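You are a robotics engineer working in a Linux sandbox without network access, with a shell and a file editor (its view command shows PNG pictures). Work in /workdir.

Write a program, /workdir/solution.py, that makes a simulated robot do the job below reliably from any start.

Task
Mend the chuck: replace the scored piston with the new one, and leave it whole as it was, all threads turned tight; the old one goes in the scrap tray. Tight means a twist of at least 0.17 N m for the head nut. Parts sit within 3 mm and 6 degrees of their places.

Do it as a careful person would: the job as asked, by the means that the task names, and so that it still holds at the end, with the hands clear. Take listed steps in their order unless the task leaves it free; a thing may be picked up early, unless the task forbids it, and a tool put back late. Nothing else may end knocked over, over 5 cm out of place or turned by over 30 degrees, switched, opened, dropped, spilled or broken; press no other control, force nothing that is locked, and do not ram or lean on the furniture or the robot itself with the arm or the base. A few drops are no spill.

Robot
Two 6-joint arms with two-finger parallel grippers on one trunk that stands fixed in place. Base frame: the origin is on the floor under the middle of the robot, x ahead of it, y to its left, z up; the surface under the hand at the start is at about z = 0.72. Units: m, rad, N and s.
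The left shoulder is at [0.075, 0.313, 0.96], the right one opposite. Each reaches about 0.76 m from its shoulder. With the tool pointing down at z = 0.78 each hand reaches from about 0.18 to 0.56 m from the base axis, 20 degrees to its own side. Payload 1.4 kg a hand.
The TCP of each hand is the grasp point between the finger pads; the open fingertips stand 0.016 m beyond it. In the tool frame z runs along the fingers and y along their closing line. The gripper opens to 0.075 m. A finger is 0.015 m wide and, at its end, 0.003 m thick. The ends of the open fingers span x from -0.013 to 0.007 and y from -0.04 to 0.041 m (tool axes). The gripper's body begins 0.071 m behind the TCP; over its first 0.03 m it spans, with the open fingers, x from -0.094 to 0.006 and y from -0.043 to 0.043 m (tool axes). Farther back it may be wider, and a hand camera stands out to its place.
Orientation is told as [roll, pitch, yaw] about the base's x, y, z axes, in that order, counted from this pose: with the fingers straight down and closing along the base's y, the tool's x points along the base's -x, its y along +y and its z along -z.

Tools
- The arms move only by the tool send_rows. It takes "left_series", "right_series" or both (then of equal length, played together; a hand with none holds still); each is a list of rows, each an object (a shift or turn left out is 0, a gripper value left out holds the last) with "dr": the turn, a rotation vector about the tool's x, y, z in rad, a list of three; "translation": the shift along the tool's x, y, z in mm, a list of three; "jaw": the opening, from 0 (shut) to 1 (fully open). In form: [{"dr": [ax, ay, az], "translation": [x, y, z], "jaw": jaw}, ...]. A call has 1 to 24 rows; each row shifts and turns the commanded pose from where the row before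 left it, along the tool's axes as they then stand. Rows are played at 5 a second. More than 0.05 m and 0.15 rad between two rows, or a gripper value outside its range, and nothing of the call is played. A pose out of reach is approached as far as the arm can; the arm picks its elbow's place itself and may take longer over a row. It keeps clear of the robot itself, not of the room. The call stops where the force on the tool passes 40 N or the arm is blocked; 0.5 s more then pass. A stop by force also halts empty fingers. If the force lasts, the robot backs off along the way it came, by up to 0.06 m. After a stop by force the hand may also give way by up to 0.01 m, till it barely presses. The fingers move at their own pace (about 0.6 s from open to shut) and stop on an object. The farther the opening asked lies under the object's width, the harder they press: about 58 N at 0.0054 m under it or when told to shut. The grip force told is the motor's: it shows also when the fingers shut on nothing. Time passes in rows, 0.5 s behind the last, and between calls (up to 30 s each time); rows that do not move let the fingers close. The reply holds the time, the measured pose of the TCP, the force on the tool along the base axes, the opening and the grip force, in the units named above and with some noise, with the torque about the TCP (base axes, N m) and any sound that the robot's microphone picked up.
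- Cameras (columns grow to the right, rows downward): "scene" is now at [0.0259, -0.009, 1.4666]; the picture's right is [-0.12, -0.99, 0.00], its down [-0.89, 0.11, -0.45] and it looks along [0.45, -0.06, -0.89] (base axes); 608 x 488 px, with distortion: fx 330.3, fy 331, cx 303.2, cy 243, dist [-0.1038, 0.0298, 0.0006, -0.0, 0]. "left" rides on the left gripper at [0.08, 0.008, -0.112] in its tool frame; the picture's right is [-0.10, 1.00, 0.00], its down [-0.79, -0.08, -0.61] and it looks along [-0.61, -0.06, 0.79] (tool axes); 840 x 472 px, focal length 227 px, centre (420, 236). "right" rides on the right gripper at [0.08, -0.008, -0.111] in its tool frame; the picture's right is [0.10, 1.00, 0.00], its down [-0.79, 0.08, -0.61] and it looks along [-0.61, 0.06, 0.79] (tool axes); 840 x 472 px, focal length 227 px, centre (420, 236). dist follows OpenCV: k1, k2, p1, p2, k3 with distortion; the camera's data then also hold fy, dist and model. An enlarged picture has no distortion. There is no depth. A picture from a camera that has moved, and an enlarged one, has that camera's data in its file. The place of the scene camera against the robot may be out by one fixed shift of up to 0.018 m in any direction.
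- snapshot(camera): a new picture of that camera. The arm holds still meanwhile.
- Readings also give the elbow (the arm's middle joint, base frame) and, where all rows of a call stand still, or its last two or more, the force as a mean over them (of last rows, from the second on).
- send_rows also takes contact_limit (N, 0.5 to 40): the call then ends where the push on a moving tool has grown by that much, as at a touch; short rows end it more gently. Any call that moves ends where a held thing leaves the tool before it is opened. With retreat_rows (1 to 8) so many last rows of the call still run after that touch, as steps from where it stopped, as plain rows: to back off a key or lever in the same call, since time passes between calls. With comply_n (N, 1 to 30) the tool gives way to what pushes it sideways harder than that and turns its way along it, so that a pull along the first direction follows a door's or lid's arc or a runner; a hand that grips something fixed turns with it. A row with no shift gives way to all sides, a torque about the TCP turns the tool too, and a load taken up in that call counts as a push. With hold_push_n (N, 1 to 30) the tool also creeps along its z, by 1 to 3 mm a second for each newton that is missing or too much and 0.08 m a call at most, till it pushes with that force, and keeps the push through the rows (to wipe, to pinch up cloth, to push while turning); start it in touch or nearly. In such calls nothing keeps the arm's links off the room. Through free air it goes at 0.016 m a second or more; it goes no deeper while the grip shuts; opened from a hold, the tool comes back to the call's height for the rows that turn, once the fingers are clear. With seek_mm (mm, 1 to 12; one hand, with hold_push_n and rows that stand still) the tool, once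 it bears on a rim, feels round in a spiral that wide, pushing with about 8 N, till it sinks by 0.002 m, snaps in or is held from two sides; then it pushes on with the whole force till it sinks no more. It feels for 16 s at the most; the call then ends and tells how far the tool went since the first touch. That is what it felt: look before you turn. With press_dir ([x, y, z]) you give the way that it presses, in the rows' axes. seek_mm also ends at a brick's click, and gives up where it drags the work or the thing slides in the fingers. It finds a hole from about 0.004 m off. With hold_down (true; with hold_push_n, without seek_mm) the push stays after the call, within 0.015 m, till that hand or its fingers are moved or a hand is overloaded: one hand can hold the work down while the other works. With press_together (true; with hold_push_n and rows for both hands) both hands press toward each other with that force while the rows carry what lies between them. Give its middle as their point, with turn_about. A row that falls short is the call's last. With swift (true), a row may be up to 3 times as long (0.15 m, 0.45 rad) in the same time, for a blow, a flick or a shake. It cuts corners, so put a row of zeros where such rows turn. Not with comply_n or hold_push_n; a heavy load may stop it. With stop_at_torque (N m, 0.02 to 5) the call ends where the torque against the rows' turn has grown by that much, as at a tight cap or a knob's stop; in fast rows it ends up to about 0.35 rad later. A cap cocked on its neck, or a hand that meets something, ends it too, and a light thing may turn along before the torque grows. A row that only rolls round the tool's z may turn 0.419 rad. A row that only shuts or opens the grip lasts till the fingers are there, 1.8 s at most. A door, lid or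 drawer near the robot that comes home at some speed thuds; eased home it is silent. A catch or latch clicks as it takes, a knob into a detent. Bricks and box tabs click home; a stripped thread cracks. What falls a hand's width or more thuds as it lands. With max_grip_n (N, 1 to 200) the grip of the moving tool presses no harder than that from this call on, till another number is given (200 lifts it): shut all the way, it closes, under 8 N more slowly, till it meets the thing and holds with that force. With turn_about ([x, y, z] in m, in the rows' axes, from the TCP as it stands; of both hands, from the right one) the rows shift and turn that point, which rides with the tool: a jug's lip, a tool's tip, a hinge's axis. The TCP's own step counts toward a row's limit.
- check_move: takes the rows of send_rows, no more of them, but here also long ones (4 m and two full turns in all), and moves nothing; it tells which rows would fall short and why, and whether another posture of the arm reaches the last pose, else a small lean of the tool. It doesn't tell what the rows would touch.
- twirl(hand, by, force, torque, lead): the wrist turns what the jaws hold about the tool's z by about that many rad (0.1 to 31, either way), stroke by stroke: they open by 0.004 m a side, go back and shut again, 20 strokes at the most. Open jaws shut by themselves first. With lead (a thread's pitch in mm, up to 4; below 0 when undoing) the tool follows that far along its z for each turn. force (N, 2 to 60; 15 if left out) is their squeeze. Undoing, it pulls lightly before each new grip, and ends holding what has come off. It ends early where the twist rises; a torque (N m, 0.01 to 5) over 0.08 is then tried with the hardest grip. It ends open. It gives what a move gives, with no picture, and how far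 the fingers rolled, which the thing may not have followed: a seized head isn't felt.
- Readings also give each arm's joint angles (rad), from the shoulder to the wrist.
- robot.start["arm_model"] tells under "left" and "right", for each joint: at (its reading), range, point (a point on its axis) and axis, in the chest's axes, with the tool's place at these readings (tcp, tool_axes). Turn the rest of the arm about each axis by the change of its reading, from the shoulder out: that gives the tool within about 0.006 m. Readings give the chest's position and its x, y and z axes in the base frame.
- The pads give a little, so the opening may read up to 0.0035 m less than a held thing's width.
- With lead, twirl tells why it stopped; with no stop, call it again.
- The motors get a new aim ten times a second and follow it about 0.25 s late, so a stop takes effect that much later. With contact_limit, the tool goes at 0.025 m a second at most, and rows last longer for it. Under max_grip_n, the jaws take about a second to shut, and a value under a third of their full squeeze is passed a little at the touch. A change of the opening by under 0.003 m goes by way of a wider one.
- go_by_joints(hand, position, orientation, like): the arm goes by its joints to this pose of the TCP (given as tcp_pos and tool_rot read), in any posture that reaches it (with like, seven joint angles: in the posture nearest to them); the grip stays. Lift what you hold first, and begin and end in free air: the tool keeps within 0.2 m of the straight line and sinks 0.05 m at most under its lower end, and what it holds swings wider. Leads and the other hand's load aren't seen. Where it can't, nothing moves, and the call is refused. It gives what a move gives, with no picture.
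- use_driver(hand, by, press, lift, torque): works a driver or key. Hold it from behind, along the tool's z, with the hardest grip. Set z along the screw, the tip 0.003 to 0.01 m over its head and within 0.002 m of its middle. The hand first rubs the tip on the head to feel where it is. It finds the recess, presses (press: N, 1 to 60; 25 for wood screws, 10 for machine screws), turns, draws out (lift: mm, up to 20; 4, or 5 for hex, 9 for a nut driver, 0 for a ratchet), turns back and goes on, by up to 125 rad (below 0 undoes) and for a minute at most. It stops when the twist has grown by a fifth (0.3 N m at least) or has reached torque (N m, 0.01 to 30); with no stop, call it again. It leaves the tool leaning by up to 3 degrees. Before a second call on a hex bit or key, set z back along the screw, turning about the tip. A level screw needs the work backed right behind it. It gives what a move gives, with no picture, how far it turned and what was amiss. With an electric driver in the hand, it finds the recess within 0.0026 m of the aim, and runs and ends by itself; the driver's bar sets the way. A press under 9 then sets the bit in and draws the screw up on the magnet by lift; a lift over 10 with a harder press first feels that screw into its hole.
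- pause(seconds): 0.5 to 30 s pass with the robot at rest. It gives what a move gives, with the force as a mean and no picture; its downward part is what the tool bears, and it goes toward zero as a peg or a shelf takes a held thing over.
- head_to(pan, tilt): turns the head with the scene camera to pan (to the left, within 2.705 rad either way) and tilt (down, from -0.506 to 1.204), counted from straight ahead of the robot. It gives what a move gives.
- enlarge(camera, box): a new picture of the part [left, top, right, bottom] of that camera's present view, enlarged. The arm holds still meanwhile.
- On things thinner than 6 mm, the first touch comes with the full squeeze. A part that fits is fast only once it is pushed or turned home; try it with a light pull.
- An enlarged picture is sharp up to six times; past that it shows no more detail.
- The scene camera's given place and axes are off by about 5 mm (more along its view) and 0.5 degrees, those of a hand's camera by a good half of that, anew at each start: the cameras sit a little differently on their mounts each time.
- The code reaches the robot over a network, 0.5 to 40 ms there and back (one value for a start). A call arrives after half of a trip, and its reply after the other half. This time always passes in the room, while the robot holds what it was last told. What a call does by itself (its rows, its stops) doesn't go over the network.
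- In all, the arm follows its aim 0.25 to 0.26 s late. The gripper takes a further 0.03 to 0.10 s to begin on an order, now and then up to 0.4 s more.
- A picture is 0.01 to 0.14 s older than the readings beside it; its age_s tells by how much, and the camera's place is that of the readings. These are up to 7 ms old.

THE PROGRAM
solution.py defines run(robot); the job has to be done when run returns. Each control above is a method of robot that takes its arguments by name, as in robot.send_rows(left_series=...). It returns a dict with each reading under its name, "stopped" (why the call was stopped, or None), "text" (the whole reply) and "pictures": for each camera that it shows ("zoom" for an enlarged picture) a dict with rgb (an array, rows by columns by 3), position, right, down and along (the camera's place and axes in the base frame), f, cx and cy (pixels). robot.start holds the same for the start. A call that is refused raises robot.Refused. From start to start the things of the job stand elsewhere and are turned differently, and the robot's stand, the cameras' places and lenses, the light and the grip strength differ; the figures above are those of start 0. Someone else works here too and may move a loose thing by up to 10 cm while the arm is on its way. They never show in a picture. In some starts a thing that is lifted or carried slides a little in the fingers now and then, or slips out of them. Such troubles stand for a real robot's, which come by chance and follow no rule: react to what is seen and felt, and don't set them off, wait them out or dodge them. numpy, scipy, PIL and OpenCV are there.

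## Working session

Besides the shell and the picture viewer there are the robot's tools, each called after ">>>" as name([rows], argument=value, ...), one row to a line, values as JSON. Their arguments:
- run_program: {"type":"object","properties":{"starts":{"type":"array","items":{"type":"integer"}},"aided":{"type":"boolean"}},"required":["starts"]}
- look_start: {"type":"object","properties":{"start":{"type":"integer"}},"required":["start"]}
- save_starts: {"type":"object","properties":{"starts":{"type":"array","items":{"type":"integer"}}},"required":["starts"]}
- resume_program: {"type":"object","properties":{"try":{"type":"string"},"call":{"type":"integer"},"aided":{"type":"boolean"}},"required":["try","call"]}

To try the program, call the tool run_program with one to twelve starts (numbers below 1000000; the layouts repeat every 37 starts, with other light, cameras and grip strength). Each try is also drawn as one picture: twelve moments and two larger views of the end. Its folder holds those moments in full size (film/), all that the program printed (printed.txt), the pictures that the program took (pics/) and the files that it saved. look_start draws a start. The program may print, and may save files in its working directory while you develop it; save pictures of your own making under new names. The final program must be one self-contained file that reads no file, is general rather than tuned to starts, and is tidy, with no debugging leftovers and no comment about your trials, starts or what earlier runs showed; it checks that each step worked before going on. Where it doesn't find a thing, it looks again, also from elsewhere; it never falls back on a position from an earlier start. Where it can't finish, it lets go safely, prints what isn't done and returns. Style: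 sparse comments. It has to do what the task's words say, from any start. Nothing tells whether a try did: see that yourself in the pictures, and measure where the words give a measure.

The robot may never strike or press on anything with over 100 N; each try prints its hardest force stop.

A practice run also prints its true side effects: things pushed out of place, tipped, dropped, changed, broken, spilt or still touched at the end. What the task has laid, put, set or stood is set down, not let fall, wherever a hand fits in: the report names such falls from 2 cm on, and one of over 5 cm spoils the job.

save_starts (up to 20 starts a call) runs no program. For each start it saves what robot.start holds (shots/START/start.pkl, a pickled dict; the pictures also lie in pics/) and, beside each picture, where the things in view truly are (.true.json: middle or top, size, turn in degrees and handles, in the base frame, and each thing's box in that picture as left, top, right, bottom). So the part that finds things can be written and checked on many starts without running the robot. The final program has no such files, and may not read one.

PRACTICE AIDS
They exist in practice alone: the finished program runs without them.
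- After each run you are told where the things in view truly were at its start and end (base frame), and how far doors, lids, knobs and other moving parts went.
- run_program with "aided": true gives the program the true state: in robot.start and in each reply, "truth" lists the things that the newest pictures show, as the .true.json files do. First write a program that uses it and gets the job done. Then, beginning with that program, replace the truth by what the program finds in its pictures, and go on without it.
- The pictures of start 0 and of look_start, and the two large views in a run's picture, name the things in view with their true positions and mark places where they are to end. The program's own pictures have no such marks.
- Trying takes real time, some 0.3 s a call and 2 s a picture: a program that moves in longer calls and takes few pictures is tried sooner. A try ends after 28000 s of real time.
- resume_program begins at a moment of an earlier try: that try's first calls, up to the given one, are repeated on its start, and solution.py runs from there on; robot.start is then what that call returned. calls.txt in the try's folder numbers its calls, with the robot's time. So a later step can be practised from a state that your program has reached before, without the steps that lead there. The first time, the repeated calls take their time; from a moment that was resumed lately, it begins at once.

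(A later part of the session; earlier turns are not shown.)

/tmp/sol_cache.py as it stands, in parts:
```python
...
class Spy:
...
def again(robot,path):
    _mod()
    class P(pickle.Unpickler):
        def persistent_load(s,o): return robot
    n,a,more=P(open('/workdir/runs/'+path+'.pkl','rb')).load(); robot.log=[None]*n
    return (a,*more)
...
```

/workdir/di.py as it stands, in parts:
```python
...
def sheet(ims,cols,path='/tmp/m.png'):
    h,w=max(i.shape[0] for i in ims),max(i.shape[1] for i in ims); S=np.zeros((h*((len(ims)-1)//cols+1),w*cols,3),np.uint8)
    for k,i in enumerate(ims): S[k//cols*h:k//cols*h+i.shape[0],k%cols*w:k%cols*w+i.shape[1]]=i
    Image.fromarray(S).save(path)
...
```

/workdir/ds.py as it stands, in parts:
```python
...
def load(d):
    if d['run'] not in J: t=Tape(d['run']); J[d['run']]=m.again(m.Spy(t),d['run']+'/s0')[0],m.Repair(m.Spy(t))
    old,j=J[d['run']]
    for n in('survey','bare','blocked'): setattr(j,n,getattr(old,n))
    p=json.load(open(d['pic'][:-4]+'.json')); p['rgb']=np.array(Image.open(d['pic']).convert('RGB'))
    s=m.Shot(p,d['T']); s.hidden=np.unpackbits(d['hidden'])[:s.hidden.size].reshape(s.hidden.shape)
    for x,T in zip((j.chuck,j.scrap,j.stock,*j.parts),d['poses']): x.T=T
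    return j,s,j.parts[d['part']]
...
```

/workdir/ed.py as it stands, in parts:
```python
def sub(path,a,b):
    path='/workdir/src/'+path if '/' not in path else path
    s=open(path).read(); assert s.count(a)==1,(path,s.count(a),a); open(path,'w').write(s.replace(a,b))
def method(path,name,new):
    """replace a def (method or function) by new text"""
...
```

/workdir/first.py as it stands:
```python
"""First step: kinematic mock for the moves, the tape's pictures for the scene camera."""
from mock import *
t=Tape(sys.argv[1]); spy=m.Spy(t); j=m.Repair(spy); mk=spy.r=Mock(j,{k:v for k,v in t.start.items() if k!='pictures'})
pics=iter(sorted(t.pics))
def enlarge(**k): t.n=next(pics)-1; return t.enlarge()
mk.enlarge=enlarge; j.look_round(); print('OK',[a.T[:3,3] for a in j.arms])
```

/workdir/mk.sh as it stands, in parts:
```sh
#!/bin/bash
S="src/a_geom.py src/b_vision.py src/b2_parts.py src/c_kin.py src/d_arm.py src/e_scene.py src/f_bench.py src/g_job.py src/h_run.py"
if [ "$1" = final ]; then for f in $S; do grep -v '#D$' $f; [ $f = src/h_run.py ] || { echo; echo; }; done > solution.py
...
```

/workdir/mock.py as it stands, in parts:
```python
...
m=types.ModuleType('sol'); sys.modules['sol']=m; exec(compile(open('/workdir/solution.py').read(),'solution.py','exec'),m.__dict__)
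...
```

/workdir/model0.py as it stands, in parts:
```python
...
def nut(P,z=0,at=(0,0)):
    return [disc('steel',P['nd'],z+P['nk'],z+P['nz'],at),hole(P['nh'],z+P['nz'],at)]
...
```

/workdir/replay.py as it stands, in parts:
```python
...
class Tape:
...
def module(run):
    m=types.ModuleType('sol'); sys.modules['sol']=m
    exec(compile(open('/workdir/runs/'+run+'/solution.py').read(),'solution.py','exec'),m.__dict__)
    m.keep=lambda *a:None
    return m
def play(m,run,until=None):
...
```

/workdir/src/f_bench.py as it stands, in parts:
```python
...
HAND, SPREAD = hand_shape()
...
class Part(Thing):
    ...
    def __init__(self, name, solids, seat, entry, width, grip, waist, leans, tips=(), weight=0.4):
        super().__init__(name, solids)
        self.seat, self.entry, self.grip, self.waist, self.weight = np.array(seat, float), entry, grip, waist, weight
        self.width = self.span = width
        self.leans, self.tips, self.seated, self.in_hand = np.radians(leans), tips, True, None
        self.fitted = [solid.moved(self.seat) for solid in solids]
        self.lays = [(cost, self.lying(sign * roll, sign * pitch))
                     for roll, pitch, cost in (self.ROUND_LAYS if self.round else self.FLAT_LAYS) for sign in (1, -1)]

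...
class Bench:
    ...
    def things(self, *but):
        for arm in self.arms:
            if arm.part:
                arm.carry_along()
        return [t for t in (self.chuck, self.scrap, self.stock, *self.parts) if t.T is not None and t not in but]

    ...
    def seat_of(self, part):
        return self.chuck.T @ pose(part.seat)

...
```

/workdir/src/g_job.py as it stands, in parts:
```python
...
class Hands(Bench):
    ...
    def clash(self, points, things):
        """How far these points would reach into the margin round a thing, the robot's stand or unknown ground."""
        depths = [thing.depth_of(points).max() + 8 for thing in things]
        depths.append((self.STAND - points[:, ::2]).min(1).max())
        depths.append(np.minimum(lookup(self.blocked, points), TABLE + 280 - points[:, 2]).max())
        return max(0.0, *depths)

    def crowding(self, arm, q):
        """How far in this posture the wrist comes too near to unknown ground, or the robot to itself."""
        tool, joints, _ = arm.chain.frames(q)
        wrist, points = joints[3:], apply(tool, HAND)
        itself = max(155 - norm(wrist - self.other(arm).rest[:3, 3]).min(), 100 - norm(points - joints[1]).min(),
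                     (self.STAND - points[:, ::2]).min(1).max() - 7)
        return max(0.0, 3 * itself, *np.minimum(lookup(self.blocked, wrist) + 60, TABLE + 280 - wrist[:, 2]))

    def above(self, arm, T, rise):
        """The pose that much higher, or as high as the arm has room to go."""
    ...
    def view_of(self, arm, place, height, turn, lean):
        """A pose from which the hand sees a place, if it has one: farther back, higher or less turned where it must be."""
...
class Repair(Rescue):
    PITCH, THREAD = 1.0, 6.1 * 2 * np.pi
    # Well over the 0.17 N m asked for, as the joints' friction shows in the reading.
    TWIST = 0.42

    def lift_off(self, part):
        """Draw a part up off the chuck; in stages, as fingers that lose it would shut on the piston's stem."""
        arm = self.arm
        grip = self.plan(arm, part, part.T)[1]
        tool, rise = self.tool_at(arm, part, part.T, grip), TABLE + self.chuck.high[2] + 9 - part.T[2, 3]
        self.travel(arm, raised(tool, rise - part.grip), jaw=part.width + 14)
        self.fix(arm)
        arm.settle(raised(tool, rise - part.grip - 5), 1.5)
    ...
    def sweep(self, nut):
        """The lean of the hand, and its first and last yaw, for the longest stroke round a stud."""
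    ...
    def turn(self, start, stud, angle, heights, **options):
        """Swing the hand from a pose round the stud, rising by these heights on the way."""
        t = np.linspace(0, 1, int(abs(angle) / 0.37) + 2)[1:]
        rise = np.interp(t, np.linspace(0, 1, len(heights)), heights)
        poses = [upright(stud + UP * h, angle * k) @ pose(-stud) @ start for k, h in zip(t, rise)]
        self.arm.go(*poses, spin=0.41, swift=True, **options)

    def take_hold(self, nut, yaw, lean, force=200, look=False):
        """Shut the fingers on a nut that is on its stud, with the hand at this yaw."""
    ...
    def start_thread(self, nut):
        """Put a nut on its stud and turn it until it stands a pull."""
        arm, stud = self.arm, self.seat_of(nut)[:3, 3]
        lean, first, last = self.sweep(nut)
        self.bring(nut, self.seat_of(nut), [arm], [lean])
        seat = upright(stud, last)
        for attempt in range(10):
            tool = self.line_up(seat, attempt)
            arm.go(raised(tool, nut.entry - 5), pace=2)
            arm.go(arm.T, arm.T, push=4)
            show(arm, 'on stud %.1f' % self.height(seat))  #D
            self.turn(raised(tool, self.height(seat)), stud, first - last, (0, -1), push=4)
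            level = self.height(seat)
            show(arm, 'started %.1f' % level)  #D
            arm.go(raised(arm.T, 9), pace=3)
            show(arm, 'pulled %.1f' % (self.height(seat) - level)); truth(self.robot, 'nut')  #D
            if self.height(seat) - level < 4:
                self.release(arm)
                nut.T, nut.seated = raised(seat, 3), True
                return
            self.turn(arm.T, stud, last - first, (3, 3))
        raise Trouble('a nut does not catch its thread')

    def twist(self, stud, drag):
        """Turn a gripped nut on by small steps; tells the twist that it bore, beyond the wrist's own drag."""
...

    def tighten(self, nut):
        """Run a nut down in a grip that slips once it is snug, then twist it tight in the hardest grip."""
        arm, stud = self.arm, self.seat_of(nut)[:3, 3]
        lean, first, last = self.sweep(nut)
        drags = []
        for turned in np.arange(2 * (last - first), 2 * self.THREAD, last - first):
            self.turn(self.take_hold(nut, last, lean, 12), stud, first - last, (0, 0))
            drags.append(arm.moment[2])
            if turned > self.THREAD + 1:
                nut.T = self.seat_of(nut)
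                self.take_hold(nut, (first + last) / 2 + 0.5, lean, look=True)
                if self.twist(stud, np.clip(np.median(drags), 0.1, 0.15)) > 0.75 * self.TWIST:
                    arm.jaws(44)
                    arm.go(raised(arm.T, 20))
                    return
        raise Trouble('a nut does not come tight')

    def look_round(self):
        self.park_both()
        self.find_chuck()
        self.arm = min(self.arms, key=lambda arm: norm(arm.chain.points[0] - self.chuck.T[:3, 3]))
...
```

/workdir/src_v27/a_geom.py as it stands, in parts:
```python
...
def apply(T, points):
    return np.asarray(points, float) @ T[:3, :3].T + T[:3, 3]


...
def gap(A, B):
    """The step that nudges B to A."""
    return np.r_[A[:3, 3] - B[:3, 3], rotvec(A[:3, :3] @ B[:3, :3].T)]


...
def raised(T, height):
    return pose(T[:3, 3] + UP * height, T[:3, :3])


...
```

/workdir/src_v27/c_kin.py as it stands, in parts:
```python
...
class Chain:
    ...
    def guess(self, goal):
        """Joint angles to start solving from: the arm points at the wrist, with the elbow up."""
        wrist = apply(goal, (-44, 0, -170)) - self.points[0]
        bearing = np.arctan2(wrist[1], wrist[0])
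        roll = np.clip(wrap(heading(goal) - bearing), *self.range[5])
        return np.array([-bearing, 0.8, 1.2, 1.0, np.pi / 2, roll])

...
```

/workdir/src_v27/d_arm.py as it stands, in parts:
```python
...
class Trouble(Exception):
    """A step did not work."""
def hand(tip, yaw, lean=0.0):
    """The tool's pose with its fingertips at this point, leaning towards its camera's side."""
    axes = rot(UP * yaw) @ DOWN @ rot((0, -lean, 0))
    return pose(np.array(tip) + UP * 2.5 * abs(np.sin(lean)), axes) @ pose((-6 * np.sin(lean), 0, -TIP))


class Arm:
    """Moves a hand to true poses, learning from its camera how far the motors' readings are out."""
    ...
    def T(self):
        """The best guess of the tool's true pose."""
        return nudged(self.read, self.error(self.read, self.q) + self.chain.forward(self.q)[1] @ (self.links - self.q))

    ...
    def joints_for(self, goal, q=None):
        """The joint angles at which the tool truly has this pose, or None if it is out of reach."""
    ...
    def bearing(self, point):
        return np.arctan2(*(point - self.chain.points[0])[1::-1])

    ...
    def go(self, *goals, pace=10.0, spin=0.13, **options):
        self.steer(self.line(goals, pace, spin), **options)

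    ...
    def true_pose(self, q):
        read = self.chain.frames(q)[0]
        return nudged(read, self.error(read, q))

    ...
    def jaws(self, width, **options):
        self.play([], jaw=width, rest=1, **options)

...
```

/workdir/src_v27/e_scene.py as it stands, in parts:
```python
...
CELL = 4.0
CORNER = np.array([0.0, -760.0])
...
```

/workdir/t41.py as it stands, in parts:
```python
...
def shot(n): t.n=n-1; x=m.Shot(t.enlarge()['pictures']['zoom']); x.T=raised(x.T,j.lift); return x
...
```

```bash
cd /workdir && cat > t77.py <<'E'
from replay import *
run=sys.argv[1]; lo,hi=int(sys.argv[2]),int(sys.argv[3]); m=module(run)
old=m.Arm.settle; oldp=m.Arm.play; G=[None]
def settle(s,goal,*a,**k):
    G[0]=goal
    if len(s.robot.log)>=lo: print('settle',goal[:3,3].round(1),a,file=sys.stderr)
    old(s,goal,*a,**k)
def pl(s,aims,*a,**k):
    try: oldp(s,aims,*a,**k)
    finally:
        if len(s.robot.log)>=lo: print(len(s.robot.log),len(aims),k.get('jaw',''),'miss',(m.gap(s.T,G[0])/m.U).round(1),'aim-read',(m.gap(s.aim,s.read)/m.U).round(1),'trim',(s.trim/m.U).round(1)[:3],'q',np.degrees(s.q).round(1)[1:4],'F',s.force,file=sys.stderr)
m.Arm.settle=settle; m.Arm.play=pl
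j,out=play(m,run,hi)
E
python3 t77.py 030_start119 803 866 2>&1 | sed 's/  */ /g' | cut -c1-200
```

```text
803 0 44 miss [ 3.2 5.6 -3.9 -0.2 -0.2 -149.9] aim-read [ 0.7 4.2 6.9 0.2 0.1 -0.4] trim [0.9 1.8 5.1] q [60.5 43.9 67.9] F [-2.3 -0.3 -1.7]
804 10 miss [ 0.4 -0.6 0.9 -0.1 -0.5 0.1] aim-read [-0.7 2. 1.9 0.7 0.4 -0.4] trim [0.9 1.8 5.1] q [59.3 45.1 66.5] F [-14.4 10.8 -1.7]
settle [545.2 82.2 844.6] (1.0,)
805 0 0 miss [-0.8 0.8 -0.8 0.4 -0.2 0.3] aim-read [ 0.5 0.6 3.7 0.2 0.1 -0.6] trim [0.9 1.8 5.1] q [59.6 44.9 67. ] F [-2.2 0.5 0. ]
806 10 miss [ 2.9 6.1 -1. 0.1 -0.7 -149.6] aim-read [ 1. 3.7 3.8 0.5 0.4 -0.6] trim [0.9 1.8 5.1] q [59.5 45.1 67.1] F [-0.9 -0.2 0.1]
807 0 44 miss [ 4. 5.7 -0.1 0. -0.5 -149.7] aim-read [-0.1 3.9 3. 0.4 0.3 -0.7] trim [0.9 1.8 5.1] q [60.1 43.9 67.9] F [-4.7 1.4 -0.2]
808 10 miss [ 0.6 -0.4 0. 0.1 -0.3 -0.2] aim-read [-0.9 1.8 2.8 0.5 0.2 -0. ] trim [0.9 1.8 5.1] q [59.5 44.8 66.7] F [-14.4 7.8 -1.7]
809 0 miss [-0.6 0.4 -0.8 0.3 -0.1 0. ] aim-read [ 0.3 1. 3.7 0.3 -0. -0.3] trim [0.9 1.8 5.1] q [59.5 45. 66.9] F [-14.4 9.5 -1.1]
810 0 miss [-0.3 0.2 -0.4 0.3 -0.2 0.1] aim-read [ 0. 1.2 3.3 0.3 0.1 -0.3] trim [0.9 1.8 5.1] q [59.5 45. 66.8] F [-2.6 3.2 -0.5]
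811 0 miss [-0.3 0.1 -0.4 0.3 -0.2 0.1] aim-read [ 0. 1.3 3.3 0.3 0.1 -0.3] trim [0.9 1.8 5.1] q [59.5 45. 66.8] F [-3.2 2.2 -0.6]
settle [545.2 82.2 844.6] (1.0,)
812 0 0 miss [-0.9 -0.3 0.3 0.3 -0.1 0. ] aim-read [ 0.2 0.7 2.6 0.2 0. -0.4] trim [0.9 1.8 5.1] q [59.5 44.8 67.1] F [ 3.4 -2.5 1.2]
813 10 miss [ 4.1 8.8 0. 0.1 -0.2 -149.6] aim-read [-0.2 0.9 2.9 0.2 0.3 -0.7] trim [0.9 1.8 5.1] q [59.9 44.1 68. ] F [ 3.8 -1.7 1.6]
814 0 miss [ 4. 8.6 0. -0. -0.2 -149.6] aim-read [-0.1 1.1 2.9 0.2 0.2 -0.7] trim [0.9 1.8 5.1] q [59.9 44.1 68. ] F [ 2.6 -1.5 1.4]
815 0 44 miss [ 3. 9.3 -1.9 -0.2 0.1 -149.6] aim-read [ 1.3 1.4 4.9 -0. 0. -0.6] trim [0.9 1.8 5.1] q [59.9 44.5 67.9] F [ 3.2 -1.6 0.8]
816 10 miss [ 0.9 0.5 0.3 0.1 -0.3 0.2] aim-read [-1.2 0.9 2.6 0.5 0.2 -0.4] trim [0.9 1.8 5.1] q [59.6 44.6 66.9] F [-13.3 9.8 -1.3]
817 0 miss [ 1.1 0.3 0.6 -0. -0.3 0.2] aim-read [-1.4 1. 2.2 0.6 0.2 -0.4] trim [0.9 1.8 5.1] q [59.6 44.6 66.8] F [-4.3 3.7 -0.2]
settle [545.2 82.2 844.6] (1.0,)
818 1 miss [ 1.3 0.4 0.8 -0. -0.4 0.1] aim-read [-1.2 1.2 2.4 0.3 0.5 -0.6] trim [0.9 1.8 5.1] q [59.6 44.6 66.8] F [-2.6 1. 0.1]
819 0 miss [ 1.3 0.4 0.7 -0. -0.4 0.1] aim-read [-1.2 1.2 2.5 0.3 0.5 -0.6] trim [0.9 1.8 5.1] q [59.6 44.6 66.8] F [-1.6 1.3 -0.3]
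820 1 miss [ 1.3 0.4 0.7 -0. -0.4 0.1] aim-read [-1.6 1.2 2.3 0.3 0.6 -0.7] trim [0.6 1.8 5. ] q [59.6 44.6 66.8] F [-1.3 1.1 0. ]
821 0 miss [ 1.3 0.3 0.7 -0. -0.4 0.1] aim-read [-1.6 1.3 2.3 0.3 0.6 -0.7] trim [0.6 1.8 5. ] q [59.6 44.6 66.8] F [-1.5 1.5 -0.4]
822 1 miss [ 1.3 0.3 0.7 -0. -0.4 0.1] aim-read [-1.7 1.6 2.2 0.3 0.7 -0.6] trim [0.3 1.7 4.9] q [59.6 44.6 66.8] F [-1.8 1.2 0.1]
823 0 miss [ 1.3 0.3 0.7 -0. -0.4 0.1] aim-read [-1.7 1.6 2.2 0.3 0.7 -0.6] trim [0.3 1.7 4.9] q [59.6 44.6 66.8] F [-1.6 0.5 -0.1]
824 0 0 miss [-0.6 1. -1.5 0.1 0.3 -0.1] aim-read [ 0.2 0.9 4.5 0.2 0. -0.4] trim [-0.1 1.7 4.8] q [59.7 44.8 67. ] F [-4.8 2.8 -0.2]
825 10 miss [ 5.8 -8.3 1.8 -0.3 -4.2 -120.9] aim-read [0. 0. 0. 0. 0. 0.] trim [0. 0. 0.] q [51.3 60.9 46.5] F [11.7 -5. 1. ]
826 1 miss [ 6.4 -8.2 3.8 -0.1 -4.5 -121. ] aim-read [-0.6 -0.1 -2.1 0.2 0.3 0. ] trim [0. 0. 0.] q [51. 60.9 46.5] F [ 0.5 -1.7 -1.4]
827 0 16.0 miss [ 7.6 -7.7 3.8 0.4 -4.4 -120.9] aim-read [-1.9 -0.9 -2.1 -0.2 0.6 -0.2] trim [0. 0. 0.] q [51.1 60.9 46.3] F [-1.2 0.2 -0.8]
830 25 44 miss [-0.4 -2.6 19.6 -0.1 0. -0.1] aim-read [-0.4 -0.1 2.1 0.1 -0.3 -0. ] trim [0. 0. 0.] q [60.4 38.6 72.3] F [ 0.8 -0.3 -0.4]
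831 0 miss [-0.4 -2.7 19.6 -0.1 0. -0.1] aim-read [-0.4 0. 2.1 0.1 -0.3 -0. ] trim [0. 0. 0.] q [60.4 38.6 72.3] F [ 1.1 -0.3 0.3]
settle [545.2 82.2 865.6] (10,)
settle [545.2 82.2 844.6] (1.0,)
833 3 miss [-0.9 -0.3 -3.3 0.1 0.5 -0. ] aim-read [ 2.1 1. 5.2 -0.2 -0.9 -0. ] trim [0. 0. 0.] q [60.4 44. 67.5] F [ 5.5 -3.1 1.6]
834 0 miss [-1. -0.3 -3.4 0.1 0.5 -0. ] aim-read [ 2.2 1. 5.3 -0.2 -0.9 -0. ] trim [0. 0. 0.] q [60.4 44. 67.5] F [ 4.8 -3.3 -0.2]
835 1 miss [-1.4 -0.3 -1.5 0.1 0.3 -0. ] aim-read [ 2.4 0.9 5.5 -0.1 -0.8 0. ] trim [0.2 0.1 1.8] q [59.8 44.8 67.1] F [-0.5 0. -0.7]
836 0 miss [-1.4 -0.3 -1.5 0.1 0.2 -0. ] aim-read [ 2.4 0.9 5.5 -0.1 -0.7 0.1] trim [0.2 0.1 1.8] q [59.8 44.8 67.1] F [ 0.5 -1.8 -0.9]
837 1 miss [-1. 0.2 -1.9 0. 0.1 -0.1] aim-read [ 2.1 0.7 4.9 0.1 -0.4 0. ] trim [0.6 0.1 2.3] q [59.6 45.2 66.7] F [ 5.9 -2.6 -0.1]
838 0 0 miss [-0.8 0.1 2.7 -0. -0.1 -0.2] aim-read [ 1.9 0.8 0.3 0.1 -0.2 0.1] trim [0.8 0.1 2.9] q [59.3 44.8 67.2] F [ 4.3 -2.6 2. ]
839 10 miss [ 1. -9.4 6.3 -1.1 -4.2 -150.9] aim-read [0. 0. 0. 0. 0. 0.] trim [0. 0. 0.] q [60. 43. 67.9] F [13.7 -5.5 2. ]
840 1 miss [ 2.6 -10. 5.7 -0.6 -4.8 -151.1] aim-read [-1.7 0.3 0.5 0.2 0.5 0.2] trim [0. 0. 0.] q [59.7 43.6 67. ] F [ 5.2 -2.1 -0.1]
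841 0 16.0 miss [ 0.9 -8.9 7.3 -1. -4.2 -150.9] aim-read [ 0. -0.9 -0.9 -0.1 0. -0. ] trim [0. 0. 0.] q [59.7 43.2 68. ] F [-4.5 1.4 -0.4]
844 28 44 miss [-1.5 -0. 19.5 0.2 0.3 -0.1] aim-read [ 1.4 -1.8 3.2 -0.3 -0.7 0.1] trim [0. 0. 0.] q [60.2 39.3 72.3] F [ 1.5 -0.4 1. ]
845 0 miss [-1.4 -0. 19.6 0.2 0.2 -0.1] aim-read [ 1.3 -1.8 3.1 -0.3 -0.6 0.1] trim [0. 0. 0.] q [60.2 39.3 72.3] F [ 1.6 -0.7 -0.7]
settle [545.2 82.2 865.6] (10,)
settle [545.2 82.2 844.6] (1.0,)
847 2 miss [-1.2 -0.6 -2.1 0.1 0.2 -0.2] aim-read [ 2.3 1.2 3.7 -0.2 -0.5 0.2] trim [0. 0. 0.] q [59.7 45.1 66.7] F [12.2 -7.2 1.6]
848 1 miss [ 1.5 -1.6 4.3 -0.2 -0.4 0.1] aim-read [-0.2 1.9 -0.3 0. -0. 0.1] trim [0.3 0.1 0.8] q [59.9 43.3 67.8] F [-10.3 6.8 -2.3]
849 0 miss [ 0.7 -0.7 1.2 -0.2 -0.1 0. ] aim-read [ 0.7 1. 2.8 -0. -0.2 0.3] trim [0.3 0.1 0.8] q [59.6 44.4 67.1] F [ 4.1 -3. 0.3]
850 0 miss [ 0.7 -0.6 1.2 -0.2 -0.1 0. ] aim-read [ 0.7 0.9 2.8 -0. -0.2 0.3] trim [0.3 0.1 0.8] q [59.6 44.4 67.1] F [ 2.6 -2.5 -0.6]
851 0 0 miss [-0.7 0.1 1.8 -0. 0.1 0.1] aim-read [ 2.1 0.2 2.3 -0.2 -0.4 0.2] trim [0.2 0.2 0.5] q [59.4 44.8 67.1] F [ 1.3 -0.9 0.1]
852 10 miss [ 3.2 -8.8 1.6 -1.2 -3.6 -133.7] aim-read [0. 0. 0. 0. 0. 0.] trim [0. 0. 0.] q [55. 53.7 55.4] F [-7.3 1.8 -0.9]
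853 1 miss [ 3.4 -10. 2.4 -0.9 -4.2 -133.8] aim-read [-0.1 1.2 -0.9 0.4 0.4 -0. ] trim [0. 0. 0.] q [54.5 54.4 54.6] F [ 4.5 -3.2 0.8]
854 0 16.0 miss [ 2.5 -9.2 3.9 -1.3 -4. -133.7] aim-read [ 0.6 0. -2.3 0.2 0.1 -0.1] trim [0. 0. 0.] q [54.5 54.1 55.3] F [-2.5 0.6 -1.6]
857 27 44 miss [-0.4 -2.1 22.2 -0.3 -0.1 -0. ] aim-read [ 0.2 0.4 -0.7 0.2 -0.2 0.1] trim [0. 0. 0.] q [60. 39. 72.2] F [-9.9 6.7 -3.3]
858 0 miss [-0.6 -3. 22.5 -0.3 -0.1 -0.2] aim-read [-0.1 0.3 -1. 0.2 -0.2 0.1] trim [0. 0. 0.] q [59.9 39.1 72.1] F [-4. 2.7 -0.1]
settle [545.2 82.2 865.6] (10,)
settle [545.2 82.2 844.6] (1.0,)
860 3 miss [-0.8 0.3 -3.4 0.2 0.4 0.2] aim-read [ 1.6 0.4 3. -0.2 -0.6 -0. ] trim [0. 0. 0.] q [60.2 44.4 67.3] F [11.7 -6.4 0.4]
861 0 miss [-0.7 0.8 -3.8 0.1 0.5 0.2] aim-read [ 1.8 0.4 3.4 -0.1 -0.7 0.1] trim [0. 0. 0.] q [60.2 44.5 67.3] F [ 0.2 -0.3 -1.1]
862 1 miss [ 0.2 0. 1.1 -0.1 -0. 0.1] aim-read [ 0.3 -0.8 3.5 0.1 -0.4 -0.4] trim [ 0.1 -0.2 2.2] q [59.7 44.3 67.4] F [ 6.4 -3.9 -0.6]
863 0 miss [ 0.1 0.1 0.9 -0.1 -0. 0.1] aim-read [ 0.4 -0.9 3.7 0.1 -0.4 -0.4] trim [ 0.1 -0.2 2.2] q [59.8 44.3 67.4] F [ 4.4 -3.1 1.1]
864 0 0 miss [-0.3 0.8 3.7 0.1 -0. -0.2] aim-read [ 0.8 -1.6 0.9 -0.1 -0.4 -0. ] trim [ 0.1 -0.2 2. ] q [59.5 44.2 67.7] F [-1.5 1.4 0.3]
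865 10 miss [ 3.2 7.3 2.1 0. -0.1 -149.8] aim-read [-0. 0.5 -2.3 -0. 0.4 -0.3] trim [ 0.1 -0.2 2. ] q [60. 43.6 68.6] F [-13.6 3.9 0.3]
866 0 miss [ 3.3 6.8 2.4 0. -0.2 -149.7] aim-read [-0.3 0.7 -2.6 -0. 0.4 -0.3] trim [ 0.1 -0.2 2. ] q [60. 43.6 68.6] F [-8.6 3.1 0.1]
866 0 44 miss [ 3.3 6.8 2.4 0. -0.2 -149.7] aim-read [-0.3 0.7 -2.6 -0. 0.4 -0.3] trim [ 0.1 -0.2 2. ] q [60. 43.6 68.6] F [-8.6 3.1 0.1]
```

```bash
cd /workdir && cat > /tmp/e.py <<'E'
exec(open('ed.py').read())
sub('src/c_kin.py',"""        bearing = np.arctan2(wrist[1], wrist[0])
""","""        bearing, sense = np.arctan2(wrist[1], wrist[0]), np.sign(self.axes[0, 2])
""")
sub('src/c_kin.py',"[-bearing, 0.8, 1.2, 1.0, np.pi / 2, roll]","[sense * bearing, 0.8, 1.2, 1.0, np.pi / 2, -sense * roll]")
sub('src/f_bench.py',"""        self.width = self.span = width
""","""        self.width, self.span, self.wound = width, width, 0.0
""")
sub('src/g_job.py',"nut.T, nut.seated = raised(seat, 3), True","nut.T, nut.seated, nut.wound = raised(seat, 3), True, last - first")
method('src/g_job.py','tighten','''
    def tighten(self, nut):
        """Run a nut down in a grip that slips once it is snug, then twist it tight in the hardest grip."""
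        arm, stud = self.arm, self.seat_of(nut)[:3, 3]
        lean, first, last = self.sweep(nut)
        drags = [self.DRAG[1]]
        for _ in np.arange(0, 2 * self.THREAD, last - first):
            if nut.wound > self.THREAD + 1:
                nut.T = self.seat_of(nut)
                self.take_hold(nut, (first + last) / 2 + 0.5, lean, look=True)
                if self.twist(stud, np.clip(np.median(drags), *self.DRAG)) > 0.75 * self.TWIST:
                    arm.jaws(44)
                    arm.go(raised(arm.T, 20))
                    return
            tool = self.take_hold(nut, last, lean, 12)
            nut.wound += last - first
            self.turn(tool, stud, first - last, (0, 0))
            drags.append(arm.moment[2])
        raise Trouble('a nut does not come tight')
''')
sub('src/g_job.py',"""    # Well over the 0.17 N m asked for, as the joints' friction shows in the reading.
    TWIST = 0.42
""","""    # Well over the 0.17 N m asked for, as the wrist's own drag shows in the reading.
    TWIST, DRAG = 0.42, (0.1, 0.15)
""")
E
python3 /tmp/e.py && ./mk.sh exp/e10.py && python3 -c "
import pickle; s=pickle.load(open('runs/030_start112/start.pkl','rb'))
for k in('left','right'): print(s['arm_model'][k]['axis'])" && python3 first.py 030_start112 | tail -3 && bash mocks.sh 024_start0 017_start11 030_start112 030_start119 | tail -8; grep -h TWIST runs/030*/out.txt | cut -c1-170
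```

```text
[[0.0, 0.0, -1.0], [0.7393, 0.6734, 0.0], [0.0, 0.0, 0.0], [0.7393, 0.6734, 0.0], [0.7393, 0.6734, 0.0], [0.6734, -0.7393, 0.0066], [0.0074, 0.0156, 0.9999]]
[[0.0, 0.0, 1.0], [0.0988, 0.9951, 0.0], [0.0, 0.0, 0.0], [0.0988, 0.9951, 0.0], [0.0988, 0.9951, 0.0], [-0.9951, 0.0988, -0.0049], [0.0041, -0.008, -1.0]]
  spot gasket [  70.87 -107.89    0.  ] 3.1
  spot jaw head [160.34  73.65   0.  ] 7.8
OK [array([ 263.06,  320.89, 1136.41]), array([ 263.06, -321.11, 1136.41])]
024_start0 DONE 024_start0 607.6000000000003 troubles 0 oor 0 spots 7 clash 0 1 9 bring 2/5 2/6 0/5 1/6 0/5 0/5
017_start11 DONE 017_start11 733.700000000016 troubles 0 oor 0 spots 7 clash 2 3 185 bring 1/5 3/6 1/5 2/6 0/5 0/5
030_start112 DONE 030_start112 767.9000000000235 troubles 0 oor 0 spots 7 clash 0 1 358 bring 0/5 2/6 0/5 3/6 1/5 2/5
030_start119 DONE 030_start119 927.4000000000445 troubles 0 oor 0 spots 9 clash 0 3 3 bring 0/5 3/7 1/6 3/7 0/5 0/5
  TWIST 502 0.12 [0.   0.01 0.05 0.12 0.09 0.14 0.12 0.16 0.17 0.16 0.19 0.24 0.24 0.28 0.33 0.32 0.26 0.29 0.27 0.39 0.47 0.44] -4.799134926874624
  TWIST 596 0.1 [0.   0.08 0.12 0.18 0.17 0.21 0.26 0.25 0.3  0.31 0.33 0.42 0.43] -4.299629225895703
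  TWIST 484 0.11 [0.   0.01 0.11 0.14 0.12 0.17 0.17 0.18 0.24 0.2  0.27 0.26 0.31 0.32 0.37 0.37 0.39 0.51 0.43] -3.896879831453863
  TWIST 586 0.12 [0.   0.04 0.11 0.12 0.15 0.18 0.2  0.24 0.25 0.28 0.26 0.26 0.25 0.32 0.33 0.37 0.38 0.43 0.47] -4.113879492289414
  TWIST 466 0.11 [0.   0.06 0.15 0.14 0.14 0.19 0.21 0.21 0.22 0.25 0.32 0.34 0.34 0.39 0.53 0.4  0.38 0.3  0.32 0.27 0.24 0.19 0.27 0.37 0.47 0.51] -4.885548519313646
  TWIST 568 0.1 [0.   0.08 0.12 0.14 0.18 0.24 0.26 0.29 0.3  0.36 0.38 0.35 0.45 0.44] -4.553581657571295
  TWIST 511 0.12 [0.   0.05 0.12 0.14 0.12 0.22 0.22 0.22 0.26 0.3  0.3  0.32 0.34 0.42 0.44 0.4  0.48] -3.845163923918239
  TWIST 621 0.1 [0.   0.08 0.13 0.21 0.15 0.22 0.23 0.24 0.27 0.3  0.32 0.31 0.4  0.37 0.44 0.45] -4.074094558145813
  TWIST 501 0.12 [0.   0.02 0.04 0.06 0.06 0.08 0.09 0.09 0.18 0.15 0.19 0.21 0.29 0.32 0.31 0.36 0.37 0.31 0.25 0.32 0.21 0.18 0.25 0.29 0.37 0.45 0.68] -3.9922713408339
  TWIST 599 0.1 [0.   0.03 0.07 0.08 0.11 0.18 0.15 0.15 0.2  0.23 0.27 0.26 0.27 0.35 0.39 0.44 0.44] -3.8852419480634834
  TWIST 1029 0.1 [0.   0.2  0.29 0.27 0.37 0.35 0.39 0.42 0.45] -3.126612210894111
  TWIST 1128 0.12 [0.   0.16 0.16 0.14 0.24 0.26 0.26 0.43 0.32 0.36 0.38 0.45 0.45] -3.73714161032156
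  TWIST 531 0.12 [0.   0.08 0.24 0.17 0.17 0.18 0.2  0.29 0.26 0.28 0.18 0.18 0.2  0.3  0.36 0.36 0.38 0.38 0.4  0.45 0.48] -4.445122108411964
  TWIST 635 0.11 [0.   0.09 0.13 0.14 0.12 0.18 0.21 0.23 0.29 0.3  0.29 0.3  0.36 0.37 0.39 0.44 0.44] -4.991370151993373
  TWIST 583 0.1 [0.   0.01 0.09 0.08 0.08 0.08 0.13 0.13 0.14 0.22 0.21 0.27 0.3  0.3  0.35 0.4  0.45 0.45] -4.227874212016123
  TWIST 812 0.1 [0.   0.1  0.09 0.19 0.2  0.22 0.2  0.27 0.28 0.35 0.38 0.38 0.46 0.43] -3.3568660422214895
  TWIST 518 0.1 [0.   0.08 0.12 0.14 0.16 0.18 0.18 0.27 0.21 0.31 0.31 0.3  0.34 0.36 0.39 0.45 0.49] -3.825089361502863
  TWIST 619 0.1 [0.   0.03 0.11 0.18 0.16 0.15 0.22 0.2  0.23 0.21 0.26 0.3  0.34 0.36 0.39 0.39 0.47 0.46] -4.589718234470037
  TWIST 496 0.12 [0.   0.11 0.11 0.14 0.15 0.18 0.25 0.23 0.25 0.31 0.32 0.36 0.38 0.39 0.41 0.45 0.5 ] -4.679312611275772
  TWIST 594 0.11 [0.   0.08 0.09 0.12 0.11 0.14 0.19 0.16 0.2  0.2  0.24 0.24 0.2  0.22 0.28 0.31 0.32 0.4  0.39 0.42 0.45] -4.270364268813953
  TWIST 671 0.1 [0.   0.11 0.13 0.18 0.22 0.24 0.28 0.31 0.35 0.34 0.34 0.42 0.47] -3.547369335916951
  TWIST 768 0.12 [0.   0.12 0.15 0.2  0.18 0.22 0.24 0.3  0.29 0.32 0.38 0.4  0.45 0.44] -4.162786607757158
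```

```bash
cd /workdir && grep -H "travel" runs/030*/out.txt | awk '{if($(NF-1)>25) print}' | sed 's#runs/##; s#/out.txt##' | cut -c1-140; cat mocks.sh; python3 mock.py 030_start112 | grep -B4 -A2 "clash [0-9][0-9][0-9]" | cut -c1-150; grep -c unsettled runs/030*/out.txt | tr '\n' ' '
```

```text
030_start112:  travel right [ 490. -123.  911.] level 1000.0 clash 362 28
export OMP_NUM_THREADS=1
printf '%s\n' "$@" | xargs -P2 -I{} sh -c 'python3 mock.py {} > /tmp/mock_{}.txt 2>&1'
for r in "$@"; do f=/tmp/mock_$r.txt; echo $r $(tail -1 $f | cut -c1-80) troubles $(grep -c Trouble $f) oor $(grep -c MOCK $f) spots $(grep -c spot $f) clash $(grep travel $f | awk '{print $(NF-1)}' | sort -n | tail -3 | tr '\n' ' ') bring $(grep BRING $f | awk '{printf "%.0f/%.0f ", $(NF-2), $(NF-1)}'); done
  spot gasket [  70.87 -107.89    0.  ] 3.1
  spot jaw head [160.34  73.65   0.  ] 7.8
STEP 0 take off the head nut 0 1.06322163
  travel right [ 303. -550.  886.] level 950.0 clash 0 16
  travel right [ 490. -123.  911.] level 1000.0 clash 358 28
  travel right [ 492. -123.  886.] level 720.0 clash 0 10
  travel right [ 491. -122.  886.] level 720.0 clash 0 17
runs/030_start111/out.txt:2 runs/030_start112/out.txt:0 runs/030_start114/out.txt:0 runs/030_start115/out.txt:0 runs/030_start116/out.txt:1 runs/030_start117/out.txt:0 runs/030_start119/out.txt:1 runs/030_start120/out.txt:0 runs/030_start122/out.txt:1 runs/030_start123/out.txt:0 runs/030_start124/out.txt:0 runs/030_start127/out.txt:0 
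```

```bash
cd /workdir && cat > t78.py <<'E'
from di import *
run='030_start112'; spy=m.Spy(Tape(run)); j=m.again(spy,run+'/s0')[0]
im=np.zeros(j.bare.shape+(3,),np.uint8); im[j.bare]=(90,90,90); im[j.blocked>0]=(120,0,0)
a=j.arm
A=hand((303,-550,870),a.bearing(np.array([303,-550,0.]))); B=j.view_of(a,j.chuck.T[:3,3],175,0,10)
for level in (900,950,1000):
    shape=HAND+SPREAD*75
    ends=[j.above(a,T,level-apply(T,shape)[:,2].min()) for T in (A,B)]
    qs=np.linspace(a.joints_for(ends[0]),a.joints_for(ends[1]),10)
    print(level,[round(T[2,3]) for T in ends],[(round(j.clash(apply(a.true_pose(q),shape),j.things())),round(j.crowding(a,q))) for q in qs])
for q in qs:
    for p in apply(a.true_pose(q),shape): im[tuple(((p[:2]-CORNER)/CELL).astype(int))]=(0,255,0)
im=cv2.resize(im[::-1,::-1],None,fx=2,fy=2,interpolation=0)
sheet([im,j.survey.shot.rgb],2)
E
python3 t78.py
```

```text
900 [916, 917] [(0, 0), (28, 0), (44, 0), (60, 0), (60, 0), (56, 0), (35, 0), (0, 0), (0, 0), (0, 0)]
950 [966, 967] [(0, 0), (0, 0), (19, 0), (40, 0), (40, 0), (39, 0), (15, 0), (0, 0), (0, 0), (0, 0)]
1000 [998, 981] [(0, 0), (0, 0), (9, 0), (21, 0), (23, 0), (25, 0), (9, 0), (0, 0), (0, 0), (0, 0)]
```

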